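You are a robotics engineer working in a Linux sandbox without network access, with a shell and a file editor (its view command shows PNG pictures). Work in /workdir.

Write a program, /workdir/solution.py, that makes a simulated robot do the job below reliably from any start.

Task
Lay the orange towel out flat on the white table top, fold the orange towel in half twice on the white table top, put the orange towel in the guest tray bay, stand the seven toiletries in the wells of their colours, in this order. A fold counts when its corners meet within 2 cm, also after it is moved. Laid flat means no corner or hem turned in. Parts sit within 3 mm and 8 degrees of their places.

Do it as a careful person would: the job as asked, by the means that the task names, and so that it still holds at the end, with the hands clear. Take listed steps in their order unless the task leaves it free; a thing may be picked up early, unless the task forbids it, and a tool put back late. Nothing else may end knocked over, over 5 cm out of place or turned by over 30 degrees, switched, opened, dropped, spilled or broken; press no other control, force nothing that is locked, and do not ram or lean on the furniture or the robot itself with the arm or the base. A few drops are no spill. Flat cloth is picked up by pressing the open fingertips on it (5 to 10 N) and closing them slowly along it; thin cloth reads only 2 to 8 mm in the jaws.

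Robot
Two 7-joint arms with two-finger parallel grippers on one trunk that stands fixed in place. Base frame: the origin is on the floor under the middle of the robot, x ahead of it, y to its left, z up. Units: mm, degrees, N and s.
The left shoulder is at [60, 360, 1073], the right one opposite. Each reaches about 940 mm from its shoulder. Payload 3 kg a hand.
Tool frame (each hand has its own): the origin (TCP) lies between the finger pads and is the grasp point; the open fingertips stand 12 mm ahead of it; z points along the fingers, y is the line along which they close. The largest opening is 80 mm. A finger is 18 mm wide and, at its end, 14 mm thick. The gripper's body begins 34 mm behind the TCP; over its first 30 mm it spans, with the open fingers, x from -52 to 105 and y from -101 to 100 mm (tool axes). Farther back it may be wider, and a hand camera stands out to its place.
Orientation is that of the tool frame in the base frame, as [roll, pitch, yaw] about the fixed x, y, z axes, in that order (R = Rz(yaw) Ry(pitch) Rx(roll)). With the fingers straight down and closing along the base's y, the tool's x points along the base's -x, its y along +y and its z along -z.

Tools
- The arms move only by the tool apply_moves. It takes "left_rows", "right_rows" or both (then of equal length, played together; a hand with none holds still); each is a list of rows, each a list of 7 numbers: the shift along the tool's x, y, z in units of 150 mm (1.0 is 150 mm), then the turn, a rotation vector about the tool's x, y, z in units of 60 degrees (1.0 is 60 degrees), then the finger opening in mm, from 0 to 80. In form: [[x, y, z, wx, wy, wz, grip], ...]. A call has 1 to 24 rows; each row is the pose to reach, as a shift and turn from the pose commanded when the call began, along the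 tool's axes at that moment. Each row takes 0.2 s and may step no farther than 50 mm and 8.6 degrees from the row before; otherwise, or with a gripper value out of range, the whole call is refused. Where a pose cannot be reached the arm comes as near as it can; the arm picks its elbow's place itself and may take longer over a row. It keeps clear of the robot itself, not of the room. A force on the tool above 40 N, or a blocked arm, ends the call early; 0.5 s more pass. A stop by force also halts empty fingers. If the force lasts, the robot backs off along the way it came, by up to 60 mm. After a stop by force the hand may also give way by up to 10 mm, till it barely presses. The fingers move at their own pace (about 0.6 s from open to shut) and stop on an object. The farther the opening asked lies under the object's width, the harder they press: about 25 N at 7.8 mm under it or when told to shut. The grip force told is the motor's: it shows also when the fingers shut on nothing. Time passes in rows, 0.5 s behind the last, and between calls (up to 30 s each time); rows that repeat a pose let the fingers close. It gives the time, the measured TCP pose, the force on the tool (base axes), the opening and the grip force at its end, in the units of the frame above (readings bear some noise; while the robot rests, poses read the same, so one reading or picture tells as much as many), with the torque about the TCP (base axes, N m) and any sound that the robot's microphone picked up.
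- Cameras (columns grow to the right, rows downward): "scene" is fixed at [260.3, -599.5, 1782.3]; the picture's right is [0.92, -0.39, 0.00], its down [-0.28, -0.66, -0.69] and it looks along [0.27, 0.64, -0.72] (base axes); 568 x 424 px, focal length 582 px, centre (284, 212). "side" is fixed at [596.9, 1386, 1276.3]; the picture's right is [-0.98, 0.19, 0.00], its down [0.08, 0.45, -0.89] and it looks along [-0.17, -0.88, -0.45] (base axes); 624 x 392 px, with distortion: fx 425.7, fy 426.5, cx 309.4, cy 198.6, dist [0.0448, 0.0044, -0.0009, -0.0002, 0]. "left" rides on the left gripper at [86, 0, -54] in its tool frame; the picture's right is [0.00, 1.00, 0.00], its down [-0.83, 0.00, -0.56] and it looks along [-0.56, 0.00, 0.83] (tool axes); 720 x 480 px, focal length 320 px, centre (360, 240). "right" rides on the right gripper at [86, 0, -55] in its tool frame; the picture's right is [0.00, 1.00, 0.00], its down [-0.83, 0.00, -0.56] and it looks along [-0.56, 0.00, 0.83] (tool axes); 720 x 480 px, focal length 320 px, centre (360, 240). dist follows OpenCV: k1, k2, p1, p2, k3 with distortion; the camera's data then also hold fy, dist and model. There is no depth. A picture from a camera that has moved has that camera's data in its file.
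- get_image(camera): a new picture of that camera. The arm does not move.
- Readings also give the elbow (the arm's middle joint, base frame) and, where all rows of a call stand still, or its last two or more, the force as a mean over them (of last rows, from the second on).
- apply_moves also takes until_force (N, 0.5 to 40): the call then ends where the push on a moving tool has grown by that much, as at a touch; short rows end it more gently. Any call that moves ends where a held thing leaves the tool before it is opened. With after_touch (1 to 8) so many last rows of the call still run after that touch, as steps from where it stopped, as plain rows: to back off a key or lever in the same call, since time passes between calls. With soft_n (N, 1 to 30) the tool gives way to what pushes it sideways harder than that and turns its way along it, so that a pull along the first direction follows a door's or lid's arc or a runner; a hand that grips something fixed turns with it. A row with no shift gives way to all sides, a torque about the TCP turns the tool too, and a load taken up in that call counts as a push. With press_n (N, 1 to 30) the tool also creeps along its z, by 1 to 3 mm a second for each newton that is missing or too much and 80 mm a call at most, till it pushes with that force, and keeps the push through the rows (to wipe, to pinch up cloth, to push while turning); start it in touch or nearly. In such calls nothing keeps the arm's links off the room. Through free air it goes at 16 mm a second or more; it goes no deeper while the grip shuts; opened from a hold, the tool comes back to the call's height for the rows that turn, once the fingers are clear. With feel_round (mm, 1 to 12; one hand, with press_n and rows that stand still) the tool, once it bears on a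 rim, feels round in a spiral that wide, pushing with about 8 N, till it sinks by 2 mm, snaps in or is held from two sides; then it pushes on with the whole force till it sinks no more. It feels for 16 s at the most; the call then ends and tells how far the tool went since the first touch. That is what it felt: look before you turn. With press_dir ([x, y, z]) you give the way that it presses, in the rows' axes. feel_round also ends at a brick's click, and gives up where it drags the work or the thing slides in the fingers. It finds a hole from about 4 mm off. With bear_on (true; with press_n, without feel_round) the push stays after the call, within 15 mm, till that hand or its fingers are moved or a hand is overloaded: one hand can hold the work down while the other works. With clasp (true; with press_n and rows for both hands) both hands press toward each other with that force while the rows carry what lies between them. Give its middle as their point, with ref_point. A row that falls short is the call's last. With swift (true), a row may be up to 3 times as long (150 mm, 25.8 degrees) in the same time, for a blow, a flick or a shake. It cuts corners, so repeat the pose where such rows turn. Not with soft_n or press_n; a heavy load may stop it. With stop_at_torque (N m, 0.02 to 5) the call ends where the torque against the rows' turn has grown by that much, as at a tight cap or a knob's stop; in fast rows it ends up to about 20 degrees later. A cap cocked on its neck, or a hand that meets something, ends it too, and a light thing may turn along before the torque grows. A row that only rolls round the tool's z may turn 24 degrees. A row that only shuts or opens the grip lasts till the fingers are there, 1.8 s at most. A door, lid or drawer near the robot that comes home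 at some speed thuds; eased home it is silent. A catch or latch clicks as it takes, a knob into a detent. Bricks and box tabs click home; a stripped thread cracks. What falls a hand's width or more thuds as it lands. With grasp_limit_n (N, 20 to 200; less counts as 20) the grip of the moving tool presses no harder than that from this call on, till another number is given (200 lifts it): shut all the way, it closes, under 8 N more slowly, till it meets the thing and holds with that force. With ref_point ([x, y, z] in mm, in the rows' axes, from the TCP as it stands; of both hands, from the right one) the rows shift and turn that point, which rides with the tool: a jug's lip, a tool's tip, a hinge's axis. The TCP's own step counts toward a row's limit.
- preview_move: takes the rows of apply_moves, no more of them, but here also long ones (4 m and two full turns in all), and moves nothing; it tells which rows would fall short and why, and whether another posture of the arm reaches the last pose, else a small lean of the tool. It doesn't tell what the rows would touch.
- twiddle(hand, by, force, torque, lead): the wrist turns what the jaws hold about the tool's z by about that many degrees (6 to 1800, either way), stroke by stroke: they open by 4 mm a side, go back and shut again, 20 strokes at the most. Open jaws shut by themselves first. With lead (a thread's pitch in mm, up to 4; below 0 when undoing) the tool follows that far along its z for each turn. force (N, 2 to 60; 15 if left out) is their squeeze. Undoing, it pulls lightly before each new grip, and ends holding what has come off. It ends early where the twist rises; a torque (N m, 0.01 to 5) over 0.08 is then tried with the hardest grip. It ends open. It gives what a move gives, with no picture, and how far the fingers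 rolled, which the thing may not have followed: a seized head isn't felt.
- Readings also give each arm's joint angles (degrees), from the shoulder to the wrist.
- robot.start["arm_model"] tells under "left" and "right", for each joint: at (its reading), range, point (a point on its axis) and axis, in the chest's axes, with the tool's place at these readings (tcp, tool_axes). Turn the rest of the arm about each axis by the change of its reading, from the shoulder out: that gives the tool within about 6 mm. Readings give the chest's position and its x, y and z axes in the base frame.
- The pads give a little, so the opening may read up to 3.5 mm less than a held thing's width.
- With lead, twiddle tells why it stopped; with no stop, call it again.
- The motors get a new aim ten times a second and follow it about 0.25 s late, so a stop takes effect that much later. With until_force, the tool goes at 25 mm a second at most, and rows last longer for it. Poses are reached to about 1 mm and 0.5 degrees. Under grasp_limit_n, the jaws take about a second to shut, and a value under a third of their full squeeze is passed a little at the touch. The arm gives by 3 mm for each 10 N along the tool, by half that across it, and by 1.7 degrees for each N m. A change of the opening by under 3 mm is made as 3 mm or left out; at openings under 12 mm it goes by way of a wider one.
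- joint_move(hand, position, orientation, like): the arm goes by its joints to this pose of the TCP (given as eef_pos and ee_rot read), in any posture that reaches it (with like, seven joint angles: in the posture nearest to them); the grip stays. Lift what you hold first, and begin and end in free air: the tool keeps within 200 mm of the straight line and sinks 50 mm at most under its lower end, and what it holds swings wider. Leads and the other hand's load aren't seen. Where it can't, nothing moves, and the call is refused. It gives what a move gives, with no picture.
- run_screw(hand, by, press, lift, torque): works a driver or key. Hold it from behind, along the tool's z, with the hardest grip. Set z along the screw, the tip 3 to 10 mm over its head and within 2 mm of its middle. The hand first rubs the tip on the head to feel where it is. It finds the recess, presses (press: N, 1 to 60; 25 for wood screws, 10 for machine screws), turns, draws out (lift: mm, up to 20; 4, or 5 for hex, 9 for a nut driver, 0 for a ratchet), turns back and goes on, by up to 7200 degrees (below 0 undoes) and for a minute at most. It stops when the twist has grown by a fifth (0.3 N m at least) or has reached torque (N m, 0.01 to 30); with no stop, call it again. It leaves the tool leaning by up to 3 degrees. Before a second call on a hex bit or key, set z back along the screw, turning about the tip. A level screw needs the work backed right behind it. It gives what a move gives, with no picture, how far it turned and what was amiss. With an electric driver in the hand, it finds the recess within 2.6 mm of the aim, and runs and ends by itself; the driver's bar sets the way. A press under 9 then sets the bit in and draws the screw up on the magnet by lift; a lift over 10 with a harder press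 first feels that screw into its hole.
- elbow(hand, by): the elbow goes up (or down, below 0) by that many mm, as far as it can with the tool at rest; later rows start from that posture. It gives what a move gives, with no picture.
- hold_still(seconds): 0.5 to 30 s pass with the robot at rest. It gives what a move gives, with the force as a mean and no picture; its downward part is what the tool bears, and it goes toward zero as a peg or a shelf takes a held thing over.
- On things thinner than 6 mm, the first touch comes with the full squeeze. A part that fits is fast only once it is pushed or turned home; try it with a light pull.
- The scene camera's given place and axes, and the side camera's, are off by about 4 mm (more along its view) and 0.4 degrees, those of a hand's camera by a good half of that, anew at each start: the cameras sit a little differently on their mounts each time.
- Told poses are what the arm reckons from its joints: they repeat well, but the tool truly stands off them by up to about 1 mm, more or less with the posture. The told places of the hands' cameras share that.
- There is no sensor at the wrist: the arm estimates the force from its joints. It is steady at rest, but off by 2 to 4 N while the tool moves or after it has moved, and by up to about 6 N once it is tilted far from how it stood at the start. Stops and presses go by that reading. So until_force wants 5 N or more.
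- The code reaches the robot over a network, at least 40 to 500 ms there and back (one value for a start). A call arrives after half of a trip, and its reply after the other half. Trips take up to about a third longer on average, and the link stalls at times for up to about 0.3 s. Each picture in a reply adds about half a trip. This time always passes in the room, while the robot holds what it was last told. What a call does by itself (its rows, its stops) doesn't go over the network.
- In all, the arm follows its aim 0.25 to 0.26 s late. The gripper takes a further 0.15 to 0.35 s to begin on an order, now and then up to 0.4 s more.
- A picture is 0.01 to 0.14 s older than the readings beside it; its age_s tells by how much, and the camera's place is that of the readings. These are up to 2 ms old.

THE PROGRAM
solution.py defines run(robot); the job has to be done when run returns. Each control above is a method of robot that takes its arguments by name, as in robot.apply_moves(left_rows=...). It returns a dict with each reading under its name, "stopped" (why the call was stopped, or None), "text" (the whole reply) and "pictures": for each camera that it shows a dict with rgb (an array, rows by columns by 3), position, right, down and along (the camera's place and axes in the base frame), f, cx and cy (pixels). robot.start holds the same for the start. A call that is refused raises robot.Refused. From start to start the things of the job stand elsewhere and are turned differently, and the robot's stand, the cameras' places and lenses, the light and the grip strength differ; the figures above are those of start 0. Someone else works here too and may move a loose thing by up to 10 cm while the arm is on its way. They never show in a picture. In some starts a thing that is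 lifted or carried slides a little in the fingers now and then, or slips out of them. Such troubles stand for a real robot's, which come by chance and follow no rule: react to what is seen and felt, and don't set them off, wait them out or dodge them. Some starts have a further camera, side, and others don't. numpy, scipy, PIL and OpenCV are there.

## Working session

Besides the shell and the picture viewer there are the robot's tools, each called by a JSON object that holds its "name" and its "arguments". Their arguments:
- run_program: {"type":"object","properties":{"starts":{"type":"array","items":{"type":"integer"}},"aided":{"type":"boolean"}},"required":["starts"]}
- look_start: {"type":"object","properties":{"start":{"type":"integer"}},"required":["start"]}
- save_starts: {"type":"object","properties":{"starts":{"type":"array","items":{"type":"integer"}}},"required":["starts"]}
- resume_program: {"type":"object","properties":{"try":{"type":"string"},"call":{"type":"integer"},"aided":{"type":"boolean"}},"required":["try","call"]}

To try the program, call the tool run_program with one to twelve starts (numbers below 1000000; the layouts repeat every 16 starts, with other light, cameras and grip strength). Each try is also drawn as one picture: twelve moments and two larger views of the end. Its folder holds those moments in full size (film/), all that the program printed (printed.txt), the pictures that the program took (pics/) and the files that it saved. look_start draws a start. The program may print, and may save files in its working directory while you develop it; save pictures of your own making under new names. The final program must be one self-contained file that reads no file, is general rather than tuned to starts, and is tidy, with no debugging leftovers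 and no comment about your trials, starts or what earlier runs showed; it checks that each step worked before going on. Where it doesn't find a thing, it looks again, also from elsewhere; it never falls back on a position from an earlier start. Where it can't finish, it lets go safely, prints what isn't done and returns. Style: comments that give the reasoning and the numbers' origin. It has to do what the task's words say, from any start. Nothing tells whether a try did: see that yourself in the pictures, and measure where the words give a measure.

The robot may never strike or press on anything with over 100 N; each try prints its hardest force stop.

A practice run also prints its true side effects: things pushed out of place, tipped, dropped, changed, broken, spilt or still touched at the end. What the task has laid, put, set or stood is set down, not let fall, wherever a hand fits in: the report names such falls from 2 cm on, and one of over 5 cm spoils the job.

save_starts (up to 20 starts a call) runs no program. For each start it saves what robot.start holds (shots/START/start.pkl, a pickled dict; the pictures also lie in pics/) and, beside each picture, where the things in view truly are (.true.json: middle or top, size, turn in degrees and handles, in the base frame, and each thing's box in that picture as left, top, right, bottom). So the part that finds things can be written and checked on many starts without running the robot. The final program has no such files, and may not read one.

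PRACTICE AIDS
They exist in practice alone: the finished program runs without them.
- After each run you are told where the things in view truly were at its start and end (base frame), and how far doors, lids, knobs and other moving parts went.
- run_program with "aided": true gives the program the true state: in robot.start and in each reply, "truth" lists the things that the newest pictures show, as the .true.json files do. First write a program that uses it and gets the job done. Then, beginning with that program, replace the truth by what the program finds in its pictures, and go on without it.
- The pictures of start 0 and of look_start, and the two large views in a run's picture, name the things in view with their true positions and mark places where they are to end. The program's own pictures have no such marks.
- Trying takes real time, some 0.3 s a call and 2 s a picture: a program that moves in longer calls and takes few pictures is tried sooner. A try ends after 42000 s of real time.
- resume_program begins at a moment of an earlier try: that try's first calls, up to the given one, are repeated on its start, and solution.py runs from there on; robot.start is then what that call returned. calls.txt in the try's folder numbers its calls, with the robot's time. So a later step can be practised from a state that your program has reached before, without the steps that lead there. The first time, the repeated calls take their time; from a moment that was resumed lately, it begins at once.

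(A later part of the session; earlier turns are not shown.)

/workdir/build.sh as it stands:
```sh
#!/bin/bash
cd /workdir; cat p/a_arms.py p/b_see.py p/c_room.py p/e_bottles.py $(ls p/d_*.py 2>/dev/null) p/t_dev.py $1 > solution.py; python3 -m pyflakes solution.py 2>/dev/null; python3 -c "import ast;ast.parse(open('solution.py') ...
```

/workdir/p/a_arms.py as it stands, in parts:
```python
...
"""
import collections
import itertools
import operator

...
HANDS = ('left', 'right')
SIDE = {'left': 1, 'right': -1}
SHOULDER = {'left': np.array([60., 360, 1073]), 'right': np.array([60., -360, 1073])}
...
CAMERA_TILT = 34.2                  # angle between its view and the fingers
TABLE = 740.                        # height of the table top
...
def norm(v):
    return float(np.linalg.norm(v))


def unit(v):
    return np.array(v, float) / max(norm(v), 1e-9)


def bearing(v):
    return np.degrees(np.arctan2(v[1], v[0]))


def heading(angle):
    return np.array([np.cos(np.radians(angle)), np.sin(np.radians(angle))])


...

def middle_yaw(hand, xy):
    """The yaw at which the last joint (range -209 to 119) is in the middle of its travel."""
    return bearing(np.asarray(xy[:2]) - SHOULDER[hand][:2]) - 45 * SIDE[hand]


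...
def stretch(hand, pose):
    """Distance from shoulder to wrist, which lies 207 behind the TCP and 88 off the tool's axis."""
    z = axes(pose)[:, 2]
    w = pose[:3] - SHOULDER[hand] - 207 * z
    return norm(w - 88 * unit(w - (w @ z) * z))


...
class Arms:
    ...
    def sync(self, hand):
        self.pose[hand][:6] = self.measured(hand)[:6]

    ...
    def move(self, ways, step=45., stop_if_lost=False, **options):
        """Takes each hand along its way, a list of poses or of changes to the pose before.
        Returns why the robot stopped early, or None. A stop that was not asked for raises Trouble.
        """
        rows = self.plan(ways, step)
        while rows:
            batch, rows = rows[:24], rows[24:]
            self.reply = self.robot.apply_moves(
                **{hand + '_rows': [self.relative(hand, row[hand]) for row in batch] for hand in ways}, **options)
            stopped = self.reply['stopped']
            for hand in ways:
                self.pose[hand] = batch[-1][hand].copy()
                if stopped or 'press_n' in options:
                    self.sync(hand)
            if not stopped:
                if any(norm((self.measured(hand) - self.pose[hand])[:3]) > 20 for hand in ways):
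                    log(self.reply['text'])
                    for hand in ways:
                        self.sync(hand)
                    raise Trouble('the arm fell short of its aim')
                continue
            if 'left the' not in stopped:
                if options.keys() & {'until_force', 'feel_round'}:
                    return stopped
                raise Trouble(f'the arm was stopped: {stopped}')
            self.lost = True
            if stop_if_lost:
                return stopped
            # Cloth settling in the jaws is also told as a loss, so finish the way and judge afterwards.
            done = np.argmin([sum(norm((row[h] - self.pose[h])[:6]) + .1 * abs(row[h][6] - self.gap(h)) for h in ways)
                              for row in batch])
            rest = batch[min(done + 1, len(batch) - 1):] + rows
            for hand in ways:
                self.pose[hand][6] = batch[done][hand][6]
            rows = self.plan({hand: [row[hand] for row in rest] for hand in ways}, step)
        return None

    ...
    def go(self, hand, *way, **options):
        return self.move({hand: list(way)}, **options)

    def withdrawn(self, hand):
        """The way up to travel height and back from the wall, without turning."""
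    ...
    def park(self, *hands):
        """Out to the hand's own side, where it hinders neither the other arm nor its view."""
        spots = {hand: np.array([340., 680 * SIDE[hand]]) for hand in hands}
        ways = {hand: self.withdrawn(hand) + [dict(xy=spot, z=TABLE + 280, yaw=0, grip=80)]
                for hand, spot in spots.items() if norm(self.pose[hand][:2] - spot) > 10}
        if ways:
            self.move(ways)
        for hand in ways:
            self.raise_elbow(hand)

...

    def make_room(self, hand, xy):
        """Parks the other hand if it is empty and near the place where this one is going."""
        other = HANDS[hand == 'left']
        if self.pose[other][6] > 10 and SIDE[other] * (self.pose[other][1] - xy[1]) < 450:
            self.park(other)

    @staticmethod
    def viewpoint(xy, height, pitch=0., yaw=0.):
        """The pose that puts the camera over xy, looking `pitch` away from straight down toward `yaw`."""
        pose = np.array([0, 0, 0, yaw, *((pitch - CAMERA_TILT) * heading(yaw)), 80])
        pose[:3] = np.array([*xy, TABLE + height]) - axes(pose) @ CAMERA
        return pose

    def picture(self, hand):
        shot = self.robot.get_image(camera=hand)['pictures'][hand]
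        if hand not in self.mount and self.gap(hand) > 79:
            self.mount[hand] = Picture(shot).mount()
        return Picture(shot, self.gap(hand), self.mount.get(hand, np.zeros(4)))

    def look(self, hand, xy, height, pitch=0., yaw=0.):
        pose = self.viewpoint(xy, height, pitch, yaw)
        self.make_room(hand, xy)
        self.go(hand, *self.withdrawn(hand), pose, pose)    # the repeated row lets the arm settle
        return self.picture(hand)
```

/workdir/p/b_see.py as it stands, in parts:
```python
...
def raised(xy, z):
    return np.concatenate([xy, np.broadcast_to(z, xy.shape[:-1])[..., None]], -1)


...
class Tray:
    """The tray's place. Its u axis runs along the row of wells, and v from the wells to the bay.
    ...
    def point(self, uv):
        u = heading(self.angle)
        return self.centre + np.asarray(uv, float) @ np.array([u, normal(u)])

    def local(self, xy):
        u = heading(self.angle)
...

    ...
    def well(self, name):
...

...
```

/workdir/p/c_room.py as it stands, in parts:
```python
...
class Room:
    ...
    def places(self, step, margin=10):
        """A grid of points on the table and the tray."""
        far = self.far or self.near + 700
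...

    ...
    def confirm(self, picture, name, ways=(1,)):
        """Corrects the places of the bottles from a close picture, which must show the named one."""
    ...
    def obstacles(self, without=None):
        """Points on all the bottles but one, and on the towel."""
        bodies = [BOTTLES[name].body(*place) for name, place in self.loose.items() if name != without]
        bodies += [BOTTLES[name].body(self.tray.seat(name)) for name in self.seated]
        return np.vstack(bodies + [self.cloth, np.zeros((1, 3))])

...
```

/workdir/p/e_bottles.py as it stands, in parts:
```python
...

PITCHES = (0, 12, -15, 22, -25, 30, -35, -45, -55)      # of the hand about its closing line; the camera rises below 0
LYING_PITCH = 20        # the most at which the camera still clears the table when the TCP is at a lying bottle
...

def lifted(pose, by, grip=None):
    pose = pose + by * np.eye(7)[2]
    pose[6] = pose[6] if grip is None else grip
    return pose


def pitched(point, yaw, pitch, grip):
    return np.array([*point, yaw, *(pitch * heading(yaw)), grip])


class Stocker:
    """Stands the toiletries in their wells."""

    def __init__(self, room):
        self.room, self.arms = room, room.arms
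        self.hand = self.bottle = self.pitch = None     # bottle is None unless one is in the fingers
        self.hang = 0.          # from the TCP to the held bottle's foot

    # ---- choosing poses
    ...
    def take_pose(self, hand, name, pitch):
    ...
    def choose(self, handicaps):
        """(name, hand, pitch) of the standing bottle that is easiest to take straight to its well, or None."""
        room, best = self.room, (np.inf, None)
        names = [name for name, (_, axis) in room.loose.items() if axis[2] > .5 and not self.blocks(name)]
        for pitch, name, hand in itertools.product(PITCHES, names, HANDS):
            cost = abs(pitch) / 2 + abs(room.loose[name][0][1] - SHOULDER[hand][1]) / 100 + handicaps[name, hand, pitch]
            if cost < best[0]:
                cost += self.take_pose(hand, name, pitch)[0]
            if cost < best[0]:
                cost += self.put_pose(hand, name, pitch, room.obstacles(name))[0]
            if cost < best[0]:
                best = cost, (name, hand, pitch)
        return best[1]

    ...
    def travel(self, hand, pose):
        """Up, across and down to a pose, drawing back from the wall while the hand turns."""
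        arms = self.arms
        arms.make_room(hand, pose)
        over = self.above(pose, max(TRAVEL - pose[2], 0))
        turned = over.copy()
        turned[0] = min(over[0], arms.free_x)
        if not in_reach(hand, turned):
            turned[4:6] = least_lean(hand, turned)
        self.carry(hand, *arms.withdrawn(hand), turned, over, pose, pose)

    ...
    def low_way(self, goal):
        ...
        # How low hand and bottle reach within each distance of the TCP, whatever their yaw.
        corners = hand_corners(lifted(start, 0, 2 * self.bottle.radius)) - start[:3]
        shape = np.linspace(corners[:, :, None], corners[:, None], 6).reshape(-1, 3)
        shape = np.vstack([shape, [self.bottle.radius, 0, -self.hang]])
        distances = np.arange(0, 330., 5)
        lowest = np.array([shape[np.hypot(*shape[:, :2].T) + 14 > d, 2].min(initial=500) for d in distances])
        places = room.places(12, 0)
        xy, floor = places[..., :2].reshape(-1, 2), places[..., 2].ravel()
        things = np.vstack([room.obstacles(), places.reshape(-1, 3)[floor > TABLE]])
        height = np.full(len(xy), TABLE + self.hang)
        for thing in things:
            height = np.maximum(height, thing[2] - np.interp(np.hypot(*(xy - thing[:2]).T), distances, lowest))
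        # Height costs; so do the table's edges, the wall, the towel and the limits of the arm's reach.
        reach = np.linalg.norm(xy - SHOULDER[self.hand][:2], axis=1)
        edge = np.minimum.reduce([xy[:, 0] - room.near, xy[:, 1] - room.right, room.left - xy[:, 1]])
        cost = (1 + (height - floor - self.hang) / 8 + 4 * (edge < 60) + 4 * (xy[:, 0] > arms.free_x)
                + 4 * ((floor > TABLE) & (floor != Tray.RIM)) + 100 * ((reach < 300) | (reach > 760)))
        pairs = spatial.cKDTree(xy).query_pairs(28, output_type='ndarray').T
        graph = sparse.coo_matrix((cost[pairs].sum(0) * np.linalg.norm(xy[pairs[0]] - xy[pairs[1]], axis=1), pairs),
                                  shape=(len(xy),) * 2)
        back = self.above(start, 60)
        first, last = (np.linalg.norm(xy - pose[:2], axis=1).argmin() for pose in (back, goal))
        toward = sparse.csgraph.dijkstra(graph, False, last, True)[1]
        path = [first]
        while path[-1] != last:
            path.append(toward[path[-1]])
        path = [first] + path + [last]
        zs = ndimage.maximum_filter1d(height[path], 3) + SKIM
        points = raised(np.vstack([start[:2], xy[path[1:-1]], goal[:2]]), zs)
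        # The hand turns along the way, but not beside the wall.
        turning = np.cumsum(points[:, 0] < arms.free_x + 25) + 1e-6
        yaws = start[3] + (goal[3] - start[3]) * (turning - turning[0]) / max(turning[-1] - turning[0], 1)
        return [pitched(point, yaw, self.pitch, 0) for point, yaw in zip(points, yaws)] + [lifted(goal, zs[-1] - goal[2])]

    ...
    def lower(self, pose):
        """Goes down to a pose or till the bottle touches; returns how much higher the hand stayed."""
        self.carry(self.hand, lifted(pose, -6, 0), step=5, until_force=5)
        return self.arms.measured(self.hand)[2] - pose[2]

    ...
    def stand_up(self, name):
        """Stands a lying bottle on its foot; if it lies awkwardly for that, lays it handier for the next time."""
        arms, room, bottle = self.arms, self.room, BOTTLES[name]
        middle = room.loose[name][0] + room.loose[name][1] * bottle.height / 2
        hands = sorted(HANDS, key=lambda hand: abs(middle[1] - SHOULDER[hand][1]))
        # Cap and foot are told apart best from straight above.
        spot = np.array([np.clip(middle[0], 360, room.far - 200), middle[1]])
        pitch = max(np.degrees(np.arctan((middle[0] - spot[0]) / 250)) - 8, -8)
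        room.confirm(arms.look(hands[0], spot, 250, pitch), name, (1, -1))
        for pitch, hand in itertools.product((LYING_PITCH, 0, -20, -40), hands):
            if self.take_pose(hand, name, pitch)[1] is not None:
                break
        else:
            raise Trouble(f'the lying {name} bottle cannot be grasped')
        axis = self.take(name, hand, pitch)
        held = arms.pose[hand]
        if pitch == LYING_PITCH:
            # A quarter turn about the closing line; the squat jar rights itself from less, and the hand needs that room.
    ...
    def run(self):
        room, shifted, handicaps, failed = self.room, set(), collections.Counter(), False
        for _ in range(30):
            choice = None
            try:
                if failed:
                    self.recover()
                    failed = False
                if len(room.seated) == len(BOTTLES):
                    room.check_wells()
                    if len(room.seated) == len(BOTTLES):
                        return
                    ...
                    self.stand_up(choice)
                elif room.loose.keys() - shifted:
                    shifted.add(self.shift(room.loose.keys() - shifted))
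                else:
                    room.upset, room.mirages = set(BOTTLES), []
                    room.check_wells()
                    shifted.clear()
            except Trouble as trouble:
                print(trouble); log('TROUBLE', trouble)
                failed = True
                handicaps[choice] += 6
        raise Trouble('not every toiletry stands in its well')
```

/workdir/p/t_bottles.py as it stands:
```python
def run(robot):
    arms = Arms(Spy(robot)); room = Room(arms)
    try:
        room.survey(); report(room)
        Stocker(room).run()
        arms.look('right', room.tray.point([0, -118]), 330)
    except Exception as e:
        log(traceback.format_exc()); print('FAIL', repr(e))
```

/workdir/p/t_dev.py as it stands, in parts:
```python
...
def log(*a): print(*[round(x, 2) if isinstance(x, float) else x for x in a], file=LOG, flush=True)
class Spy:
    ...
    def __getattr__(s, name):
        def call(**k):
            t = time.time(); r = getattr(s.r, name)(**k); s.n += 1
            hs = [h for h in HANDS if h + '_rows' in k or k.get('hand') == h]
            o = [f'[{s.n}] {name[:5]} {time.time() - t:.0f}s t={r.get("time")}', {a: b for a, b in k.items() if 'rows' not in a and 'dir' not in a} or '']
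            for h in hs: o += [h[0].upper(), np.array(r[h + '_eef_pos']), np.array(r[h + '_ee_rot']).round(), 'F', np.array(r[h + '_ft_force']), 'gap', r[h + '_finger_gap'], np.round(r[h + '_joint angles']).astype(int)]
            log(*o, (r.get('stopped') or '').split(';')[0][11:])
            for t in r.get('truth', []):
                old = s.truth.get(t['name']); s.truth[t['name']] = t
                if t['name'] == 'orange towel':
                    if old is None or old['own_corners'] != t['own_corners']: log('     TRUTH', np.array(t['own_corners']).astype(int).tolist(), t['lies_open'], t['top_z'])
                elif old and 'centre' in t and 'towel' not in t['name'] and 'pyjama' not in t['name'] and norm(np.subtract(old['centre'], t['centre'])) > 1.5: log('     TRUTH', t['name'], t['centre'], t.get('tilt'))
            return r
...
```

```bash
cd /workdir && n=$(grep -n -m1 "TROUBLE a bottle" runs/027_start40/log.txt | cut -d: -f1); sed -n "$((n-10)),$((n+50))p" runs/027_start40/log.txt | cut -c1-200; echo; n=$(grep -n -m1 "TROUBLE a bottle" runs/027_start42/log.txt | cut -d: -f1); sed -n "$((n-9)),$((n+1))p" runs/027_start42/log.txt | cut -c1-200
```

```text
[79] get_i 1s t=None {'camera': 'right'} 
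[80] apply 1s t=154.9  R [ 831.3 -495.9  860.7] [-180.   22. -180.] F [-0.2 -0.1  0. ] gap 54.0 [-35  53  30  84 -36  29   8] 
[81] apply 2s t=158.8 {'until_force': 6} R [ 862.4 -495.4  784.7] [-180.   22. -180.] F [-0.9 -0.7  0.6] gap 54.0 [-29  67  27  69 -35  29   6] 
[82] apply 1s t=160.6  R [ 862.4 -495.6  784.7] [-180.   22. -180.] F [-0.7 -0.9  0.9] gap 32.3 [-29  67  27  69 -35  29   6] 
[83] apply 6s t=166.4  R [ 550.2 -206.6  822. ] [-180.   22. -127.] F [-0.9 -0.9  0. ] gap 32.3 [-40  33  43 139 -56   5  -2] 
     TRUTH red face cream pot [550.0, -206.0, 803.0] 0
[84] apply 7s t=172.1  R [ 366.6 -443.   854.7] [-180.   22.  -42.] F [-0.1 -1.6  0.1] gap 0.0 [-117   58   86  153  -54   68 -117] row 23 (right hand): the held thing left the tool
     TRUTH red face cream pot [363.0, -365.0, 763.0] 90
[85] apply 1s t=174.0  R [ 366.5 -443.7  855.4] [-180.   22.  -42.] F [-0.4 -1.1 -0.1] gap 80.0 [-118   58   87  153  -54   68 -117] 
[86] apply 1s t=175.9  R [ 365.7 -443.2  945. ] [-180.   22.  -42.] F [-0.3 -0.8  0.1] gap 80.0 [-125   61  104  152  -43   80 -118] 
TROUBLE a bottle slipped out of the fingers
[87] apply 3s t=180.8  R [ 587.  -492.3 1017. ] [180.   1. 180.] F [-0.4 -0.9  0.5] gap 80.0 [-91  12  79 124 -14  54  -4] 
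[88] get_i 1s t=None {'camera': 'right'} 
[89] apply 2s t=184.0  R [ 587.8 -271.9 1017.1] [180.   1. 180.] F [-0.6  0.1  0.1] gap 80.0 [-74   8  84 126 -11  53  17] 
[90] get_i 1s t=None {'camera': 'right'} 
[91] apply 2s t=187.3  R [ 588.   -51.9 1016.8] [180.   1. 180.] F [-0.9 -1.   0.1] gap 80.0 [-26  27  64 108 -28  61  49] 
[92] get_i 1s t=None {'camera': 'right'} 
[93] apply 2s t=191.6  R [ 483.6 -432.1 1053.7] [ 180.  -26. -180.] F [-1.1 -0.6 -0.3] gap 80.0 [-103   21  101  122  -19   90    8] 
[94] get_i 1s t=None {'camera': 'right'} 
[95] apply 2s t=195.3  R [ 484.1 -142.  1053.6] [ 180.  -26. -180.] F [-1.4  0.  -0.2] gap 80.0 [-85 -13 103 114  20  89  11] 
[96] get_i 1s t=None {'camera': 'right'} 
[97] apply 2s t=198.4  R [ 627.1 -162.7  972. ] [180.  -9. 180.] F [-0.5 -0.5  0.1] gap 80.0 [-109  -36  118  104   35   72   -4] 
[98] get_i 1s t=None {'camera': 'right'} 
[99] apply 2s t=201.7  R [ 627.1 -382.3  972.8] [180.  -9. 180.] F [-1.6  0.   0.3] gap 80.0 [-122  -33  112  111   31   69  -24] 
[100] get_i 1s t=None {'camera': 'right'} 
[101] apply 2s t=204.9  R [ 626.7 -582.5  973. ] [180.  -9. 180.] F [-0.5  0.2 -0.2] gap 80.0 [-147  -39  116  102   32   72  -42] 
[102] get_i 1s t=None {'camera': 'right'} 
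[103] apply 3s t=209.4  L [ 552.1  187.1 1085.1] [-180.  -14.  180.] F [-0.6 -0.2  0.1] gap 80.0 [ -4   3  22 111   3  80  17] 
[104] get_i 1s t=None {'camera': 'left'} 
choice None ['red']
[105] apply 3s t=213.8  R [ 390.7 -368.8  892.6] [-180.  -42.  180.] F [-1.2 -0.9 -0.2] gap 80.0 [-106  -28  105  138   21   81  -22] 
[106] get_i 1s t=None {'camera': 'right'} 
   lying [ 368.8 -390.9  763. ] [-0.2  1.   0. ] 0.66
[107] apply 4s t=217.3  R [ 339.7 -680.7 1019.7] [180.   0. 180.] F [-0.4 -0.3 -0.1] gap 80.0 [-93 -23  43 145  20  55 -64] 
[108] apply 3s t=221.8  L [ 361.8 -354.8  858.8] [180.  -0. 102.] F [ 0.7 -1.   0.5] gap 80.0 [ 50  62  31  59 -30  66   1] 
[109] get_i 1s t=None {'camera': 'left'} 
   lying [ 366.9 -387.4  763. ] [-0.2  1.   0. ] 0.85
[110] apply 1s t=224.2  L [ 360.3 -351.4  858.4] [180.  -0. 101.] F [ 0.3 -1.  -0.7] gap 50.0 [ 49  61  31  61 -30  65   0] 
[111] apply 4s t=228.4 {'until_force': 6} L [ 360.1 -351.4  780. ] [180.  -0. 101.] F [-1.  -0.3  0.4] gap 50.0 [ 51  69  29  58 -31  60   0] row 10 (left hand): the force on the tool changed by as mu
[112] apply 2s t=230.1  L [ 360.3 -351.1  860.2] [-180.    0.  101.] F [-0.7  0.4 -0.2] gap 50.0 [ 49  60  31  62 -29  65   0] 
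[113] apply 2s t=232.4  L [ 359.4 -351.1  860.1] [-180.    0.  101.] F [-0.6 -0.7 -0.2] gap 80.0 [ 49  60  30  62 -29  64   0] 
[114] get_i 1s t=None {'camera': 'left'} 
   lying [ 367. -387.  763.] [-0.2  1.   0. ] 0.85
[115] apply 2s t=234.7  L [ 359.5 -350.7  860.1] [-180.    0.  102.] F [-0.5 -1.1 -0.2] gap 50.0 [ 49  60  30  62 -29  64   1] 
[116] apply 3s t=239.0 {'until_force': 6} L [ 359.2 -351.4  779.6] [-180.    0.  102.] F [0.8 0.4 0.4] gap 50.0 [ 51  68  28  59 -30  59   0] row 10 (left hand): the force on the tool changed by as mu
[117] apply 2s t=240.7  L [ 359.3 -350.1  859.7] [180.   0. 102.] F [0.5 0.5 0.8] gap 50.0 [ 50  60  29  63 -28  64   0] 
[118] apply 2s t=243.0  L [ 358.7 -350.4  860.1] [180.  -0. 102.] F [-0.7  0.8  0.4] gap 80.0 [ 50  60  29  62 -28  64   0] 
[119] get_i 1s t=None {'camera': 'left'} 
   lying [ 367.2 -387.4  763. ] [-0.2  1.   0. ] 0.85
[120] apply 1s t=244.8  L [ 359.9 -350.1  860.2] [180.  -0. 101.] F [-0.5  0.8  0.1] gap 50.0 [ 50  60  29  62 -28  64   0] 
[121] apply 3s t=249.1 {'until_force': 6} L [ 360.5 -350.8  779.9] [180.  -0. 101.] F [-0.2  0.9  0.6] gap 50.0 [ 52  68  26  59 -29  59   0] row 10 (left hand): the force on the tool changed by as mu
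[122] apply 2s t=250.8  L [ 360.  -350.6  860. ] [180.  -0. 101.] F [-0.1 -0.2  0.2] gap 50.0 [ 51  60  28  62 -27  64   0] 
[123] apply 2s t=253.1  L [ 359.7 -350.8  860. ] [180.   0. 101.] F [0.  0.2 0.4] gap 80.0 [ 51  59  27  62 -26  64  -1] 
[124] get_i 1s t=None {'camera': 'left'} 
   lying [ 367.3 -387.2  763. ] [-0.2  1.   0. ] 0.87
[125] apply 2s t=255.4  L [ 359.8 -350.8  860. ] [180.   0. 101.] F [0.1 0.4 0.2] gap 50.0 [ 51  59  27  63 -26  64  -1] 
[126] apply 4s t=259.7 {'until_force': 6} L [ 359.1 -350.7  779.8] [180.   0. 101.] F [0.6 1.3 0.5] gap 50.0 [ 53  67  25  60 -28  58   0] row 10 (left hand): the force on the tool changed by as much 
[127] apply 2s t=261.4  L [ 360.5 -350.7  859.9] [-180.    0.  101.] F [0.3 1.2 0. ] gap 50.0 [ 51  59  27  63 -26  63  -2] 
[128] apply 2s t=263.7  L [ 360.4 -351.   859.8] [-180.    0.  101.] F [0.4 1.3 0.3] gap 80.0 [ 51  59  26  63 -25  63  -2] 
[129] get_i 1s t=None {'camera': 'left'} 
   lying [ 367.1 -387.1  763. ] [-0.2  1.   0. ] 0.86

[37] apply 3s t=78.0  R [ 823.5 -205.8  861. ] [180.  12. 180.] F [ 1.7  0.  -0.1] gap 79.9 [-10  55  31  76 -38  46  31] 
[38] get_i 1s t=None {'camera': 'right'} 
[39] apply 1s t=79.9  R [ 825.5 -205.7  860.7] [180.  12. 180.] F [ 1.8 -0.3  0.1] gap 52.0 [-10  56  31  75 -38  47  31] 
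[40] apply 2s t=83.2 {'until_force': 6} R [ 838.9 -206.4  799. ] [180.  12. 180.] F [-0.4  0.8  2. ] gap 52.0 [ -7  64  28  67 -38  44  30] 
[41] apply 2s t=85.2  R [ 838.9 -206.5  798.7] [180.  12. 180.] F [-0.3  0.6  1.9] gap 30.9 [ -7  64  28  67 -38  44  30] 
[42] apply 2s t=88.0  R [ 757.5 -351.1  828.5] [-180.   12. -168.] F [-0.6  0.5 -0.3] gap 0.0 [-32  48  35 100 -40  33  12] row 9 (right hand): the held thing left the tool
     TRUTH pink body lotion miniature [779.0, -328.0, 756.0] 90
[43] apply 1s t=89.9  R [ 757.8 -351.   829.9] [-180.   12. -168.] F [-0.1  0.4 -0.8] gap 79.9 [-32  47  35 100 -40  33  12] 
[44] apply 1s t=91.9  R [ 756.9 -350.7  918.3] [-180.   12. -168.] F [0.7 0.1 0. ] gap 79.9 [-36  38  41 101 -33  40   8] 
TROUBLE a bottle slipped out of the fingers
[45] apply 1s t=94.2  R [ 646.3 -491.  1017. ] [-180.    1.  180.] F [-0.1  0.4  1.5] gap 79.9 [-58  17  48 112 -15  57  -2] 
```

```bash
cd /workdir && python3 - <<'EOF'
p='/workdir/p/a_arms.py'; s=open(p).read()
old=s[s.index("        if ways:\n            self.move(ways)\n"):s.index("    def make_room(self, hand, xy):")]
new='''        for hand in ways:
            self.unwind(hand)
            ways[hand][:2] = self.withdrawn(hand)
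        if ways:
            self.move(ways)

    def unwind(self, hand):
        """Elbow and forearm drift sideways over many moves, toward their stops; this sets them upright again."""
        joints = self.reply[hand + '_joint angles']
        if abs(joints[2]) < 55 and abs(joints[4]) < 85:
            return
        with contextlib.suppress(Trouble):
            self.go(hand, *self.withdrawn(hand))
            self.go(hand, lifted(self.pose[hand], max(TABLE + 230 - self.pose[hand][2], 0)))
        out = bearing(self.pose[hand][:2] - SHOULDER[hand][:2])
        spot = SHOULDER[hand][:2] + 430 * heading(out)
        self.make_room(hand, spot)
        try:
            self.reply = self.robot.joint_move(hand=hand, position=[*spot.tolist(), TABLE + 260], orientation=[180, 0, 180],
                                               like=[out, -10, 0, 140, 0, 50, out])
        except self.robot.Refused:
            self.reply = self.robot.elbow(hand=hand, by=200)
        self.sync(hand)

'''
s=s.replace(old,new)
s=s.replace("import collections\n","import collections\nimport contextlib\n")
s=s.replace('''def middle_yaw(hand, xy):''','''def lifted(pose, by, grip=None):
    pose = pose + by * np.eye(7)[2]
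    pose[6] = pose[6] if grip is None else grip
    return pose


def pitched(point, yaw, pitch, grip):
    """A pose that leans about the jaws' closing line; the camera sinks with a pitch above 0."""
    return np.array([*point, yaw, *(pitch * heading(yaw)), grip])


def middle_yaw(hand, xy):''')
s=s.replace("        pose = np.array([0, 0, 0, yaw, *((pitch - CAMERA_TILT) * heading(yaw)), 80])\n","        pose = pitched(np.zeros(3), yaw, pitch - CAMERA_TILT, 80)\n")
old=s[s.index("    def look(self, hand, xy"):]
new='''    def look(self, hand, xy, height, pitch=0., yaw=0.):
        """A picture from over xy, or from as near to that as the arm gets, aimed at the same spot."""
        aim = xy + height * np.tan(np.radians(pitch)) * heading(yaw)
        for back in range(0, 400, 15):
            eye = xy + back * unit(SHOULDER[hand][:2] - xy)
            pose = self.viewpoint(eye, height, np.degrees(np.arctan((aim - eye) @ heading(yaw) / height)), yaw)
            if stretch(hand, pose) < 690 and pose[0] < self.free_x + 30:
                break
        self.unwind(hand)
        self.make_room(hand, xy)
        self.go(hand, *self.withdrawn(hand), pose, pose)    # the repeated row lets the arm settle
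        return self.picture(hand)
'''
s=s.replace(old,new)
s=s.replace('''        if self.pose[other][6] > 10 and SIDE[other] * (self.pose[other][1] - xy[1]) < 450:
            self.park(other)
''','''        if self.pose[other][6] > 10 and SIDE[other] * (self.pose[other][1] - xy[1]) < 450:
            self.park(other)
''')
s=s.replace('''        self.make_room(hand, spot)
        try:''','''        try:''')
open(p,'w').write(s)

p='/workdir/p/c_room.py'; s=open(p).read()
s=s.replace('''        """Points on all the bottles but one, and on the towel."""''','''        """Points on all the bottles but one, on the tray's rim and on the towel."""''')
s=s.replace('''        return np.vstack(bodies + [self.cloth, np.zeros((1, 3))])''','''        corners = self.tray.point((Tray.HALF - 4) * [[1, 1], [1, -1], [-1, -1], [-1, 1]])
        rim = raised(np.linspace(corners, np.roll(corners, 1, axis=0), 25).reshape(-1, 2), Tray.RIM)
        return np.vstack(bodies + [rim, self.cloth])''')
open(p,'w').write(s)

p='/workdir/p/e_bottles.py'; s=open(p).read()
s=s[:s.index("def lifted(pose")]+s[s.index("class Stocker:"):]
s=s.replace("PITCHES = (0, 12, -15, 22, -25, 30, -35, -45, -55)      # of the hand about its closing line; the camera rises below 0",
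"PITCHES = (0, 12, -15, 22, -25, 30)     # of the hand, at which its camera sees a held bottle's foot\nSTEEP_PITCHES = (-35, -45, -55)         # good enough for moving a bottle to an easier spot")
s=s.replace("        for pitch, name, hand in itertools.product(PITCHES, names, HANDS):\n            if self.take_pose(hand, name, pitch)[0] < 20:","        for pitch, name, hand in itertools.product(PITCHES + STEEP_PITCHES, names, HANDS):\n            if self.take_pose(hand, name, pitch)[0] < 25:")
s=s.replace("cost = abs(pitch) / 2 + abs(room.loose[name][0][1] - SHOULDER[hand][1]) / 100 + handicaps[name, hand, pitch]",
"across = abs(room.loose[name][0][1] - SHOULDER[hand][1]) + abs(room.tray.well(name)[1] - SHOULDER[hand][1])\n            cost = abs(pitch) / 2 + across / 100 + handicaps[name, hand, pitch]")
s=s.replace("        things = np.vstack([room.obstacles(), places.reshape(-1, 3)[floor > TABLE]])\n","        things = np.vstack([room.obstacles(), raised(xy, np.maximum(floor, Tray.RIM))[floor > TABLE]])\n")
old=s[s.index("        reach = np.linalg.norm(xy - SHOULDER"):s.index("        pairs = spatial")]
new='''        reach = np.linalg.norm(xy - SHOULDER[self.hand][:2], axis=1)
        cramped = np.maximum(np.abs(reach - 540) - 230 + 3.6 * abs(self.pitch), 0)     # 3.6: the wrist's shift per degree
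        edge = np.minimum.reduce([xy[:, 0] - room.near, xy[:, 1] - room.right, room.left - xy[:, 1]])
        in_bay = (floor > TABLE) & (room.tray.local(xy)[:, 1] > Tray.PATCH)
        cost = 1 + (height - TABLE - self.hang) / 15 + 3 * (edge < 60) + 3 * (xy[:, 0] > arms.free_x) + 2 * in_bay + cramped / 8
'''
s=s.replace(old,new)
s=s.replace('''        # The hand turns along the way, but not beside the wall.
        turning = np.cumsum(points[:, 0] < arms.free_x + 25) + 1e-6
        yaws = start[3] + (goal[3] - start[3]) * (turning - turning[0]) / max(turning[-1] - turning[0], 1)
''','''        # The hand turns along the way, but not beside the wall or where the arm is cramped.
        turning = np.cumsum((points[:, 0] < arms.free_x + 25) / (1 + cramped[path]) + 1e-6)
        yaws = start[3] + (goal[3] - start[3]) * (turning - turning[0]) / (turning[-1] - turning[0])
''')
s=s.replace('''        arms = self.arms
        arms.make_room(hand, pose)
        over =''','''        arms = self.arms
        arms.unwind(hand)
        arms.make_room(hand, pose)
        over =''')
s=s.replace('''        spot = np.array([np.clip(middle[0], 360, room.far - 200), middle[1]])
        pitch = max(np.degrees(np.arctan((middle[0] - spot[0]) / 250)) - 8, -8)
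        room.confirm(arms.look(hands[0], spot, 250, pitch), name, (1, -1))
''','''        room.confirm(arms.look(hands[0], middle[:2], 250), name, (1, -1))
''')
s=s.replace("print(trouble); log('TROUBLE', trouble)","log('TROUBLE', trouble)")
s=s.replace("        for _ in range(30):\n            choice = None","        for _ in range(22):\n            choice = None")
open(p,'w').write(s)

p='/workdir/p/t_dev.py'; s=open(p).read()
s=s.replace("if h + '_rows' in k or k.get('hand') == h]","if (h + '_rows' in k or k.get('hand') == h) and h + '_eef_pos' in r]")
s=s.replace("elif old and 'centre' in t","elif old and 'centre' in old and 'centre' in t")
open(p,'w').write(s)
p='/workdir/p/a_arms.py'; s=open(p).read()
s=s.replace("log(self.reply['text'])","log([l for l in self.reply['text'].split('\\n') if 'short' in l])")
open(p,'w').write(s)
EOF
grep -A14 -m1 PREVIEW runs/027_start39/log.txt | cut -c1-300; grep -B3 -A3 "stopped\|40 N\|blocked" runs/027_start38/log.txt | cut -c1-250 | head -20; grep "force on the tool" runs/027_start38/log.txt | grep -v changed | cut -c1-250; ./build.sh p/t_bottles.py; grep -n "" runs/027_start38/log.txt | sed -n '160,175p' | cut -c1-230
```

```text
   foot [-0.1 -0.4  0. ] 0.9 well [ 584.3 -468.6] [-0.1  0.2] 0.56
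[72] apply 2s t=141.2  R [ 584.9 -468.2  832.8] [-180.    0. -140.] F [ 1.  -0.8 -1.1] gap 31.0 [-27  22  14 130 -11  29 -44] 
     TRUTH blue shower gel miniature [585.0, -468.0, 811.0] 0
[73] apply 2s t=143.4 {'until_force': 5} R [ 584.7 -467.5  804.9] [-180.    0. -140.] F [ 0.1 -0.2  0.8] gap 31.0 [-25  26  13 129 -12  26 -43] row 7 (right hand): the force on the tool passed its limit at 40 N (the readings are from after the stop)
     TRUTH blue shower gel miniature [585.0, -467.0, 783.0] 0
   short 0.0
[74] apply 1s t=144.7  R [ 584.5 -467.8  805.8] [-180.    0. -140.] F [-0.1 -0.3 -0.2] gap 42.1 [-26  26  13 130 -12  26 -43] 
[73] apply 2s t=143.4 {'until_force': 5} R [ 584.7 -467.5  804.9] [-180.    0. -140.] F [ 0.1 -0.2  0.8] gap 31.0 [-25  26  13 129 -12  26 -43] row 7 (right hand): the force on the tool passed its limit at 40 N (the readings are from after the stop)
160:TROUBLE the tray is not where it was
161:[99] apply 4s t=206.0  R [ 786.7 -480.4  825.1] [ 180.  -55. -100.] F [-0.5 -0.8  0.8] gap 27.7 [ -6  65  15  60 -66  85 -52] 
162:     TRUTH green shampoo miniature [787.0, -479.0, 808.0] 0
163:[100] apply 3s t=208.2 {'until_force': 5} R [ 787.3 -480.4  799.2] [ 180.  -55. -100.] F [ 1.  -0.6  1.4] gap 27.7 [ -5  68  14  57 -66  84 -52] row 8 (right hand): the force on the tool changed by as much as was asked
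164:     TRUTH green shampoo miniature [787.0, -479.0, 782.0] 0
165:[101] apply 2s t=209.5  R [ 786.3 -480.5  800.3] [ 180.  -55. -100.] F [ 0.3 -0.5  0. ] gap 37.8 [ -5  68  14  58 -66  84 -52] 
166:[102] apply 2s t=211.4  R [ 785.8 -480.2  888.1] [ 179.  -55. -100.] F [ 0.2 -1.  -0.5] gap 37.8 [ -5  58  14  64 -64  87 -55] 
167:[103] apply 3s t=215.3  R [ 486.2 -348.2 1136.8] [-180.  -22.  180.] F [ 0.8 -1.3  0.1] gap 79.9 [-22 -10  22 116   3  95  -2] 
168:[104] get_i 1s t=None {'camera': 'right'} 
169:[105] apply 2s t=218.2  R [ 636.4 -488.8 1016.3] [-180.    1. -180.] F [ 0.3 -1.8  0.4] gap 79.9 [-27  10  15 114  -4  55 -10] 
170:[106] get_i 1s t=None {'camera': 'right'} 
171:[107] apply 2s t=221.1  R [ 636.1 -268.9 1015.7] [-180.    1. -180.] F [ 0.5 -1.6  0.5] gap 79.9 [-13  10  23 116  -5  55  13] 
172:[108] get_i 1s t=None {'camera': 'right'} 
173:[109] apply 4s t=224.2  R [ 636.   -48.5 1015.4] [-180.    1. -180.] F [ 0.2 -2.1  0.8] gap 79.9 [  2  24  30  98 -14  61  37] 
174:[110] get_i 1s t=None {'camera': 'right'} 
175:choice ('green', 'right', 0) []
```

```bash
cd /workdir && sed -i 's/self.carry(self.hand, lifted(pose, -6, 0), step=5, until_force=5)/self.carry(self.hand, lifted(pose, -6, 0), step=3, until_force=5)/' p/e_bottles.py && ./build.sh p/t_bottles.py
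```

```text
(no output)
```

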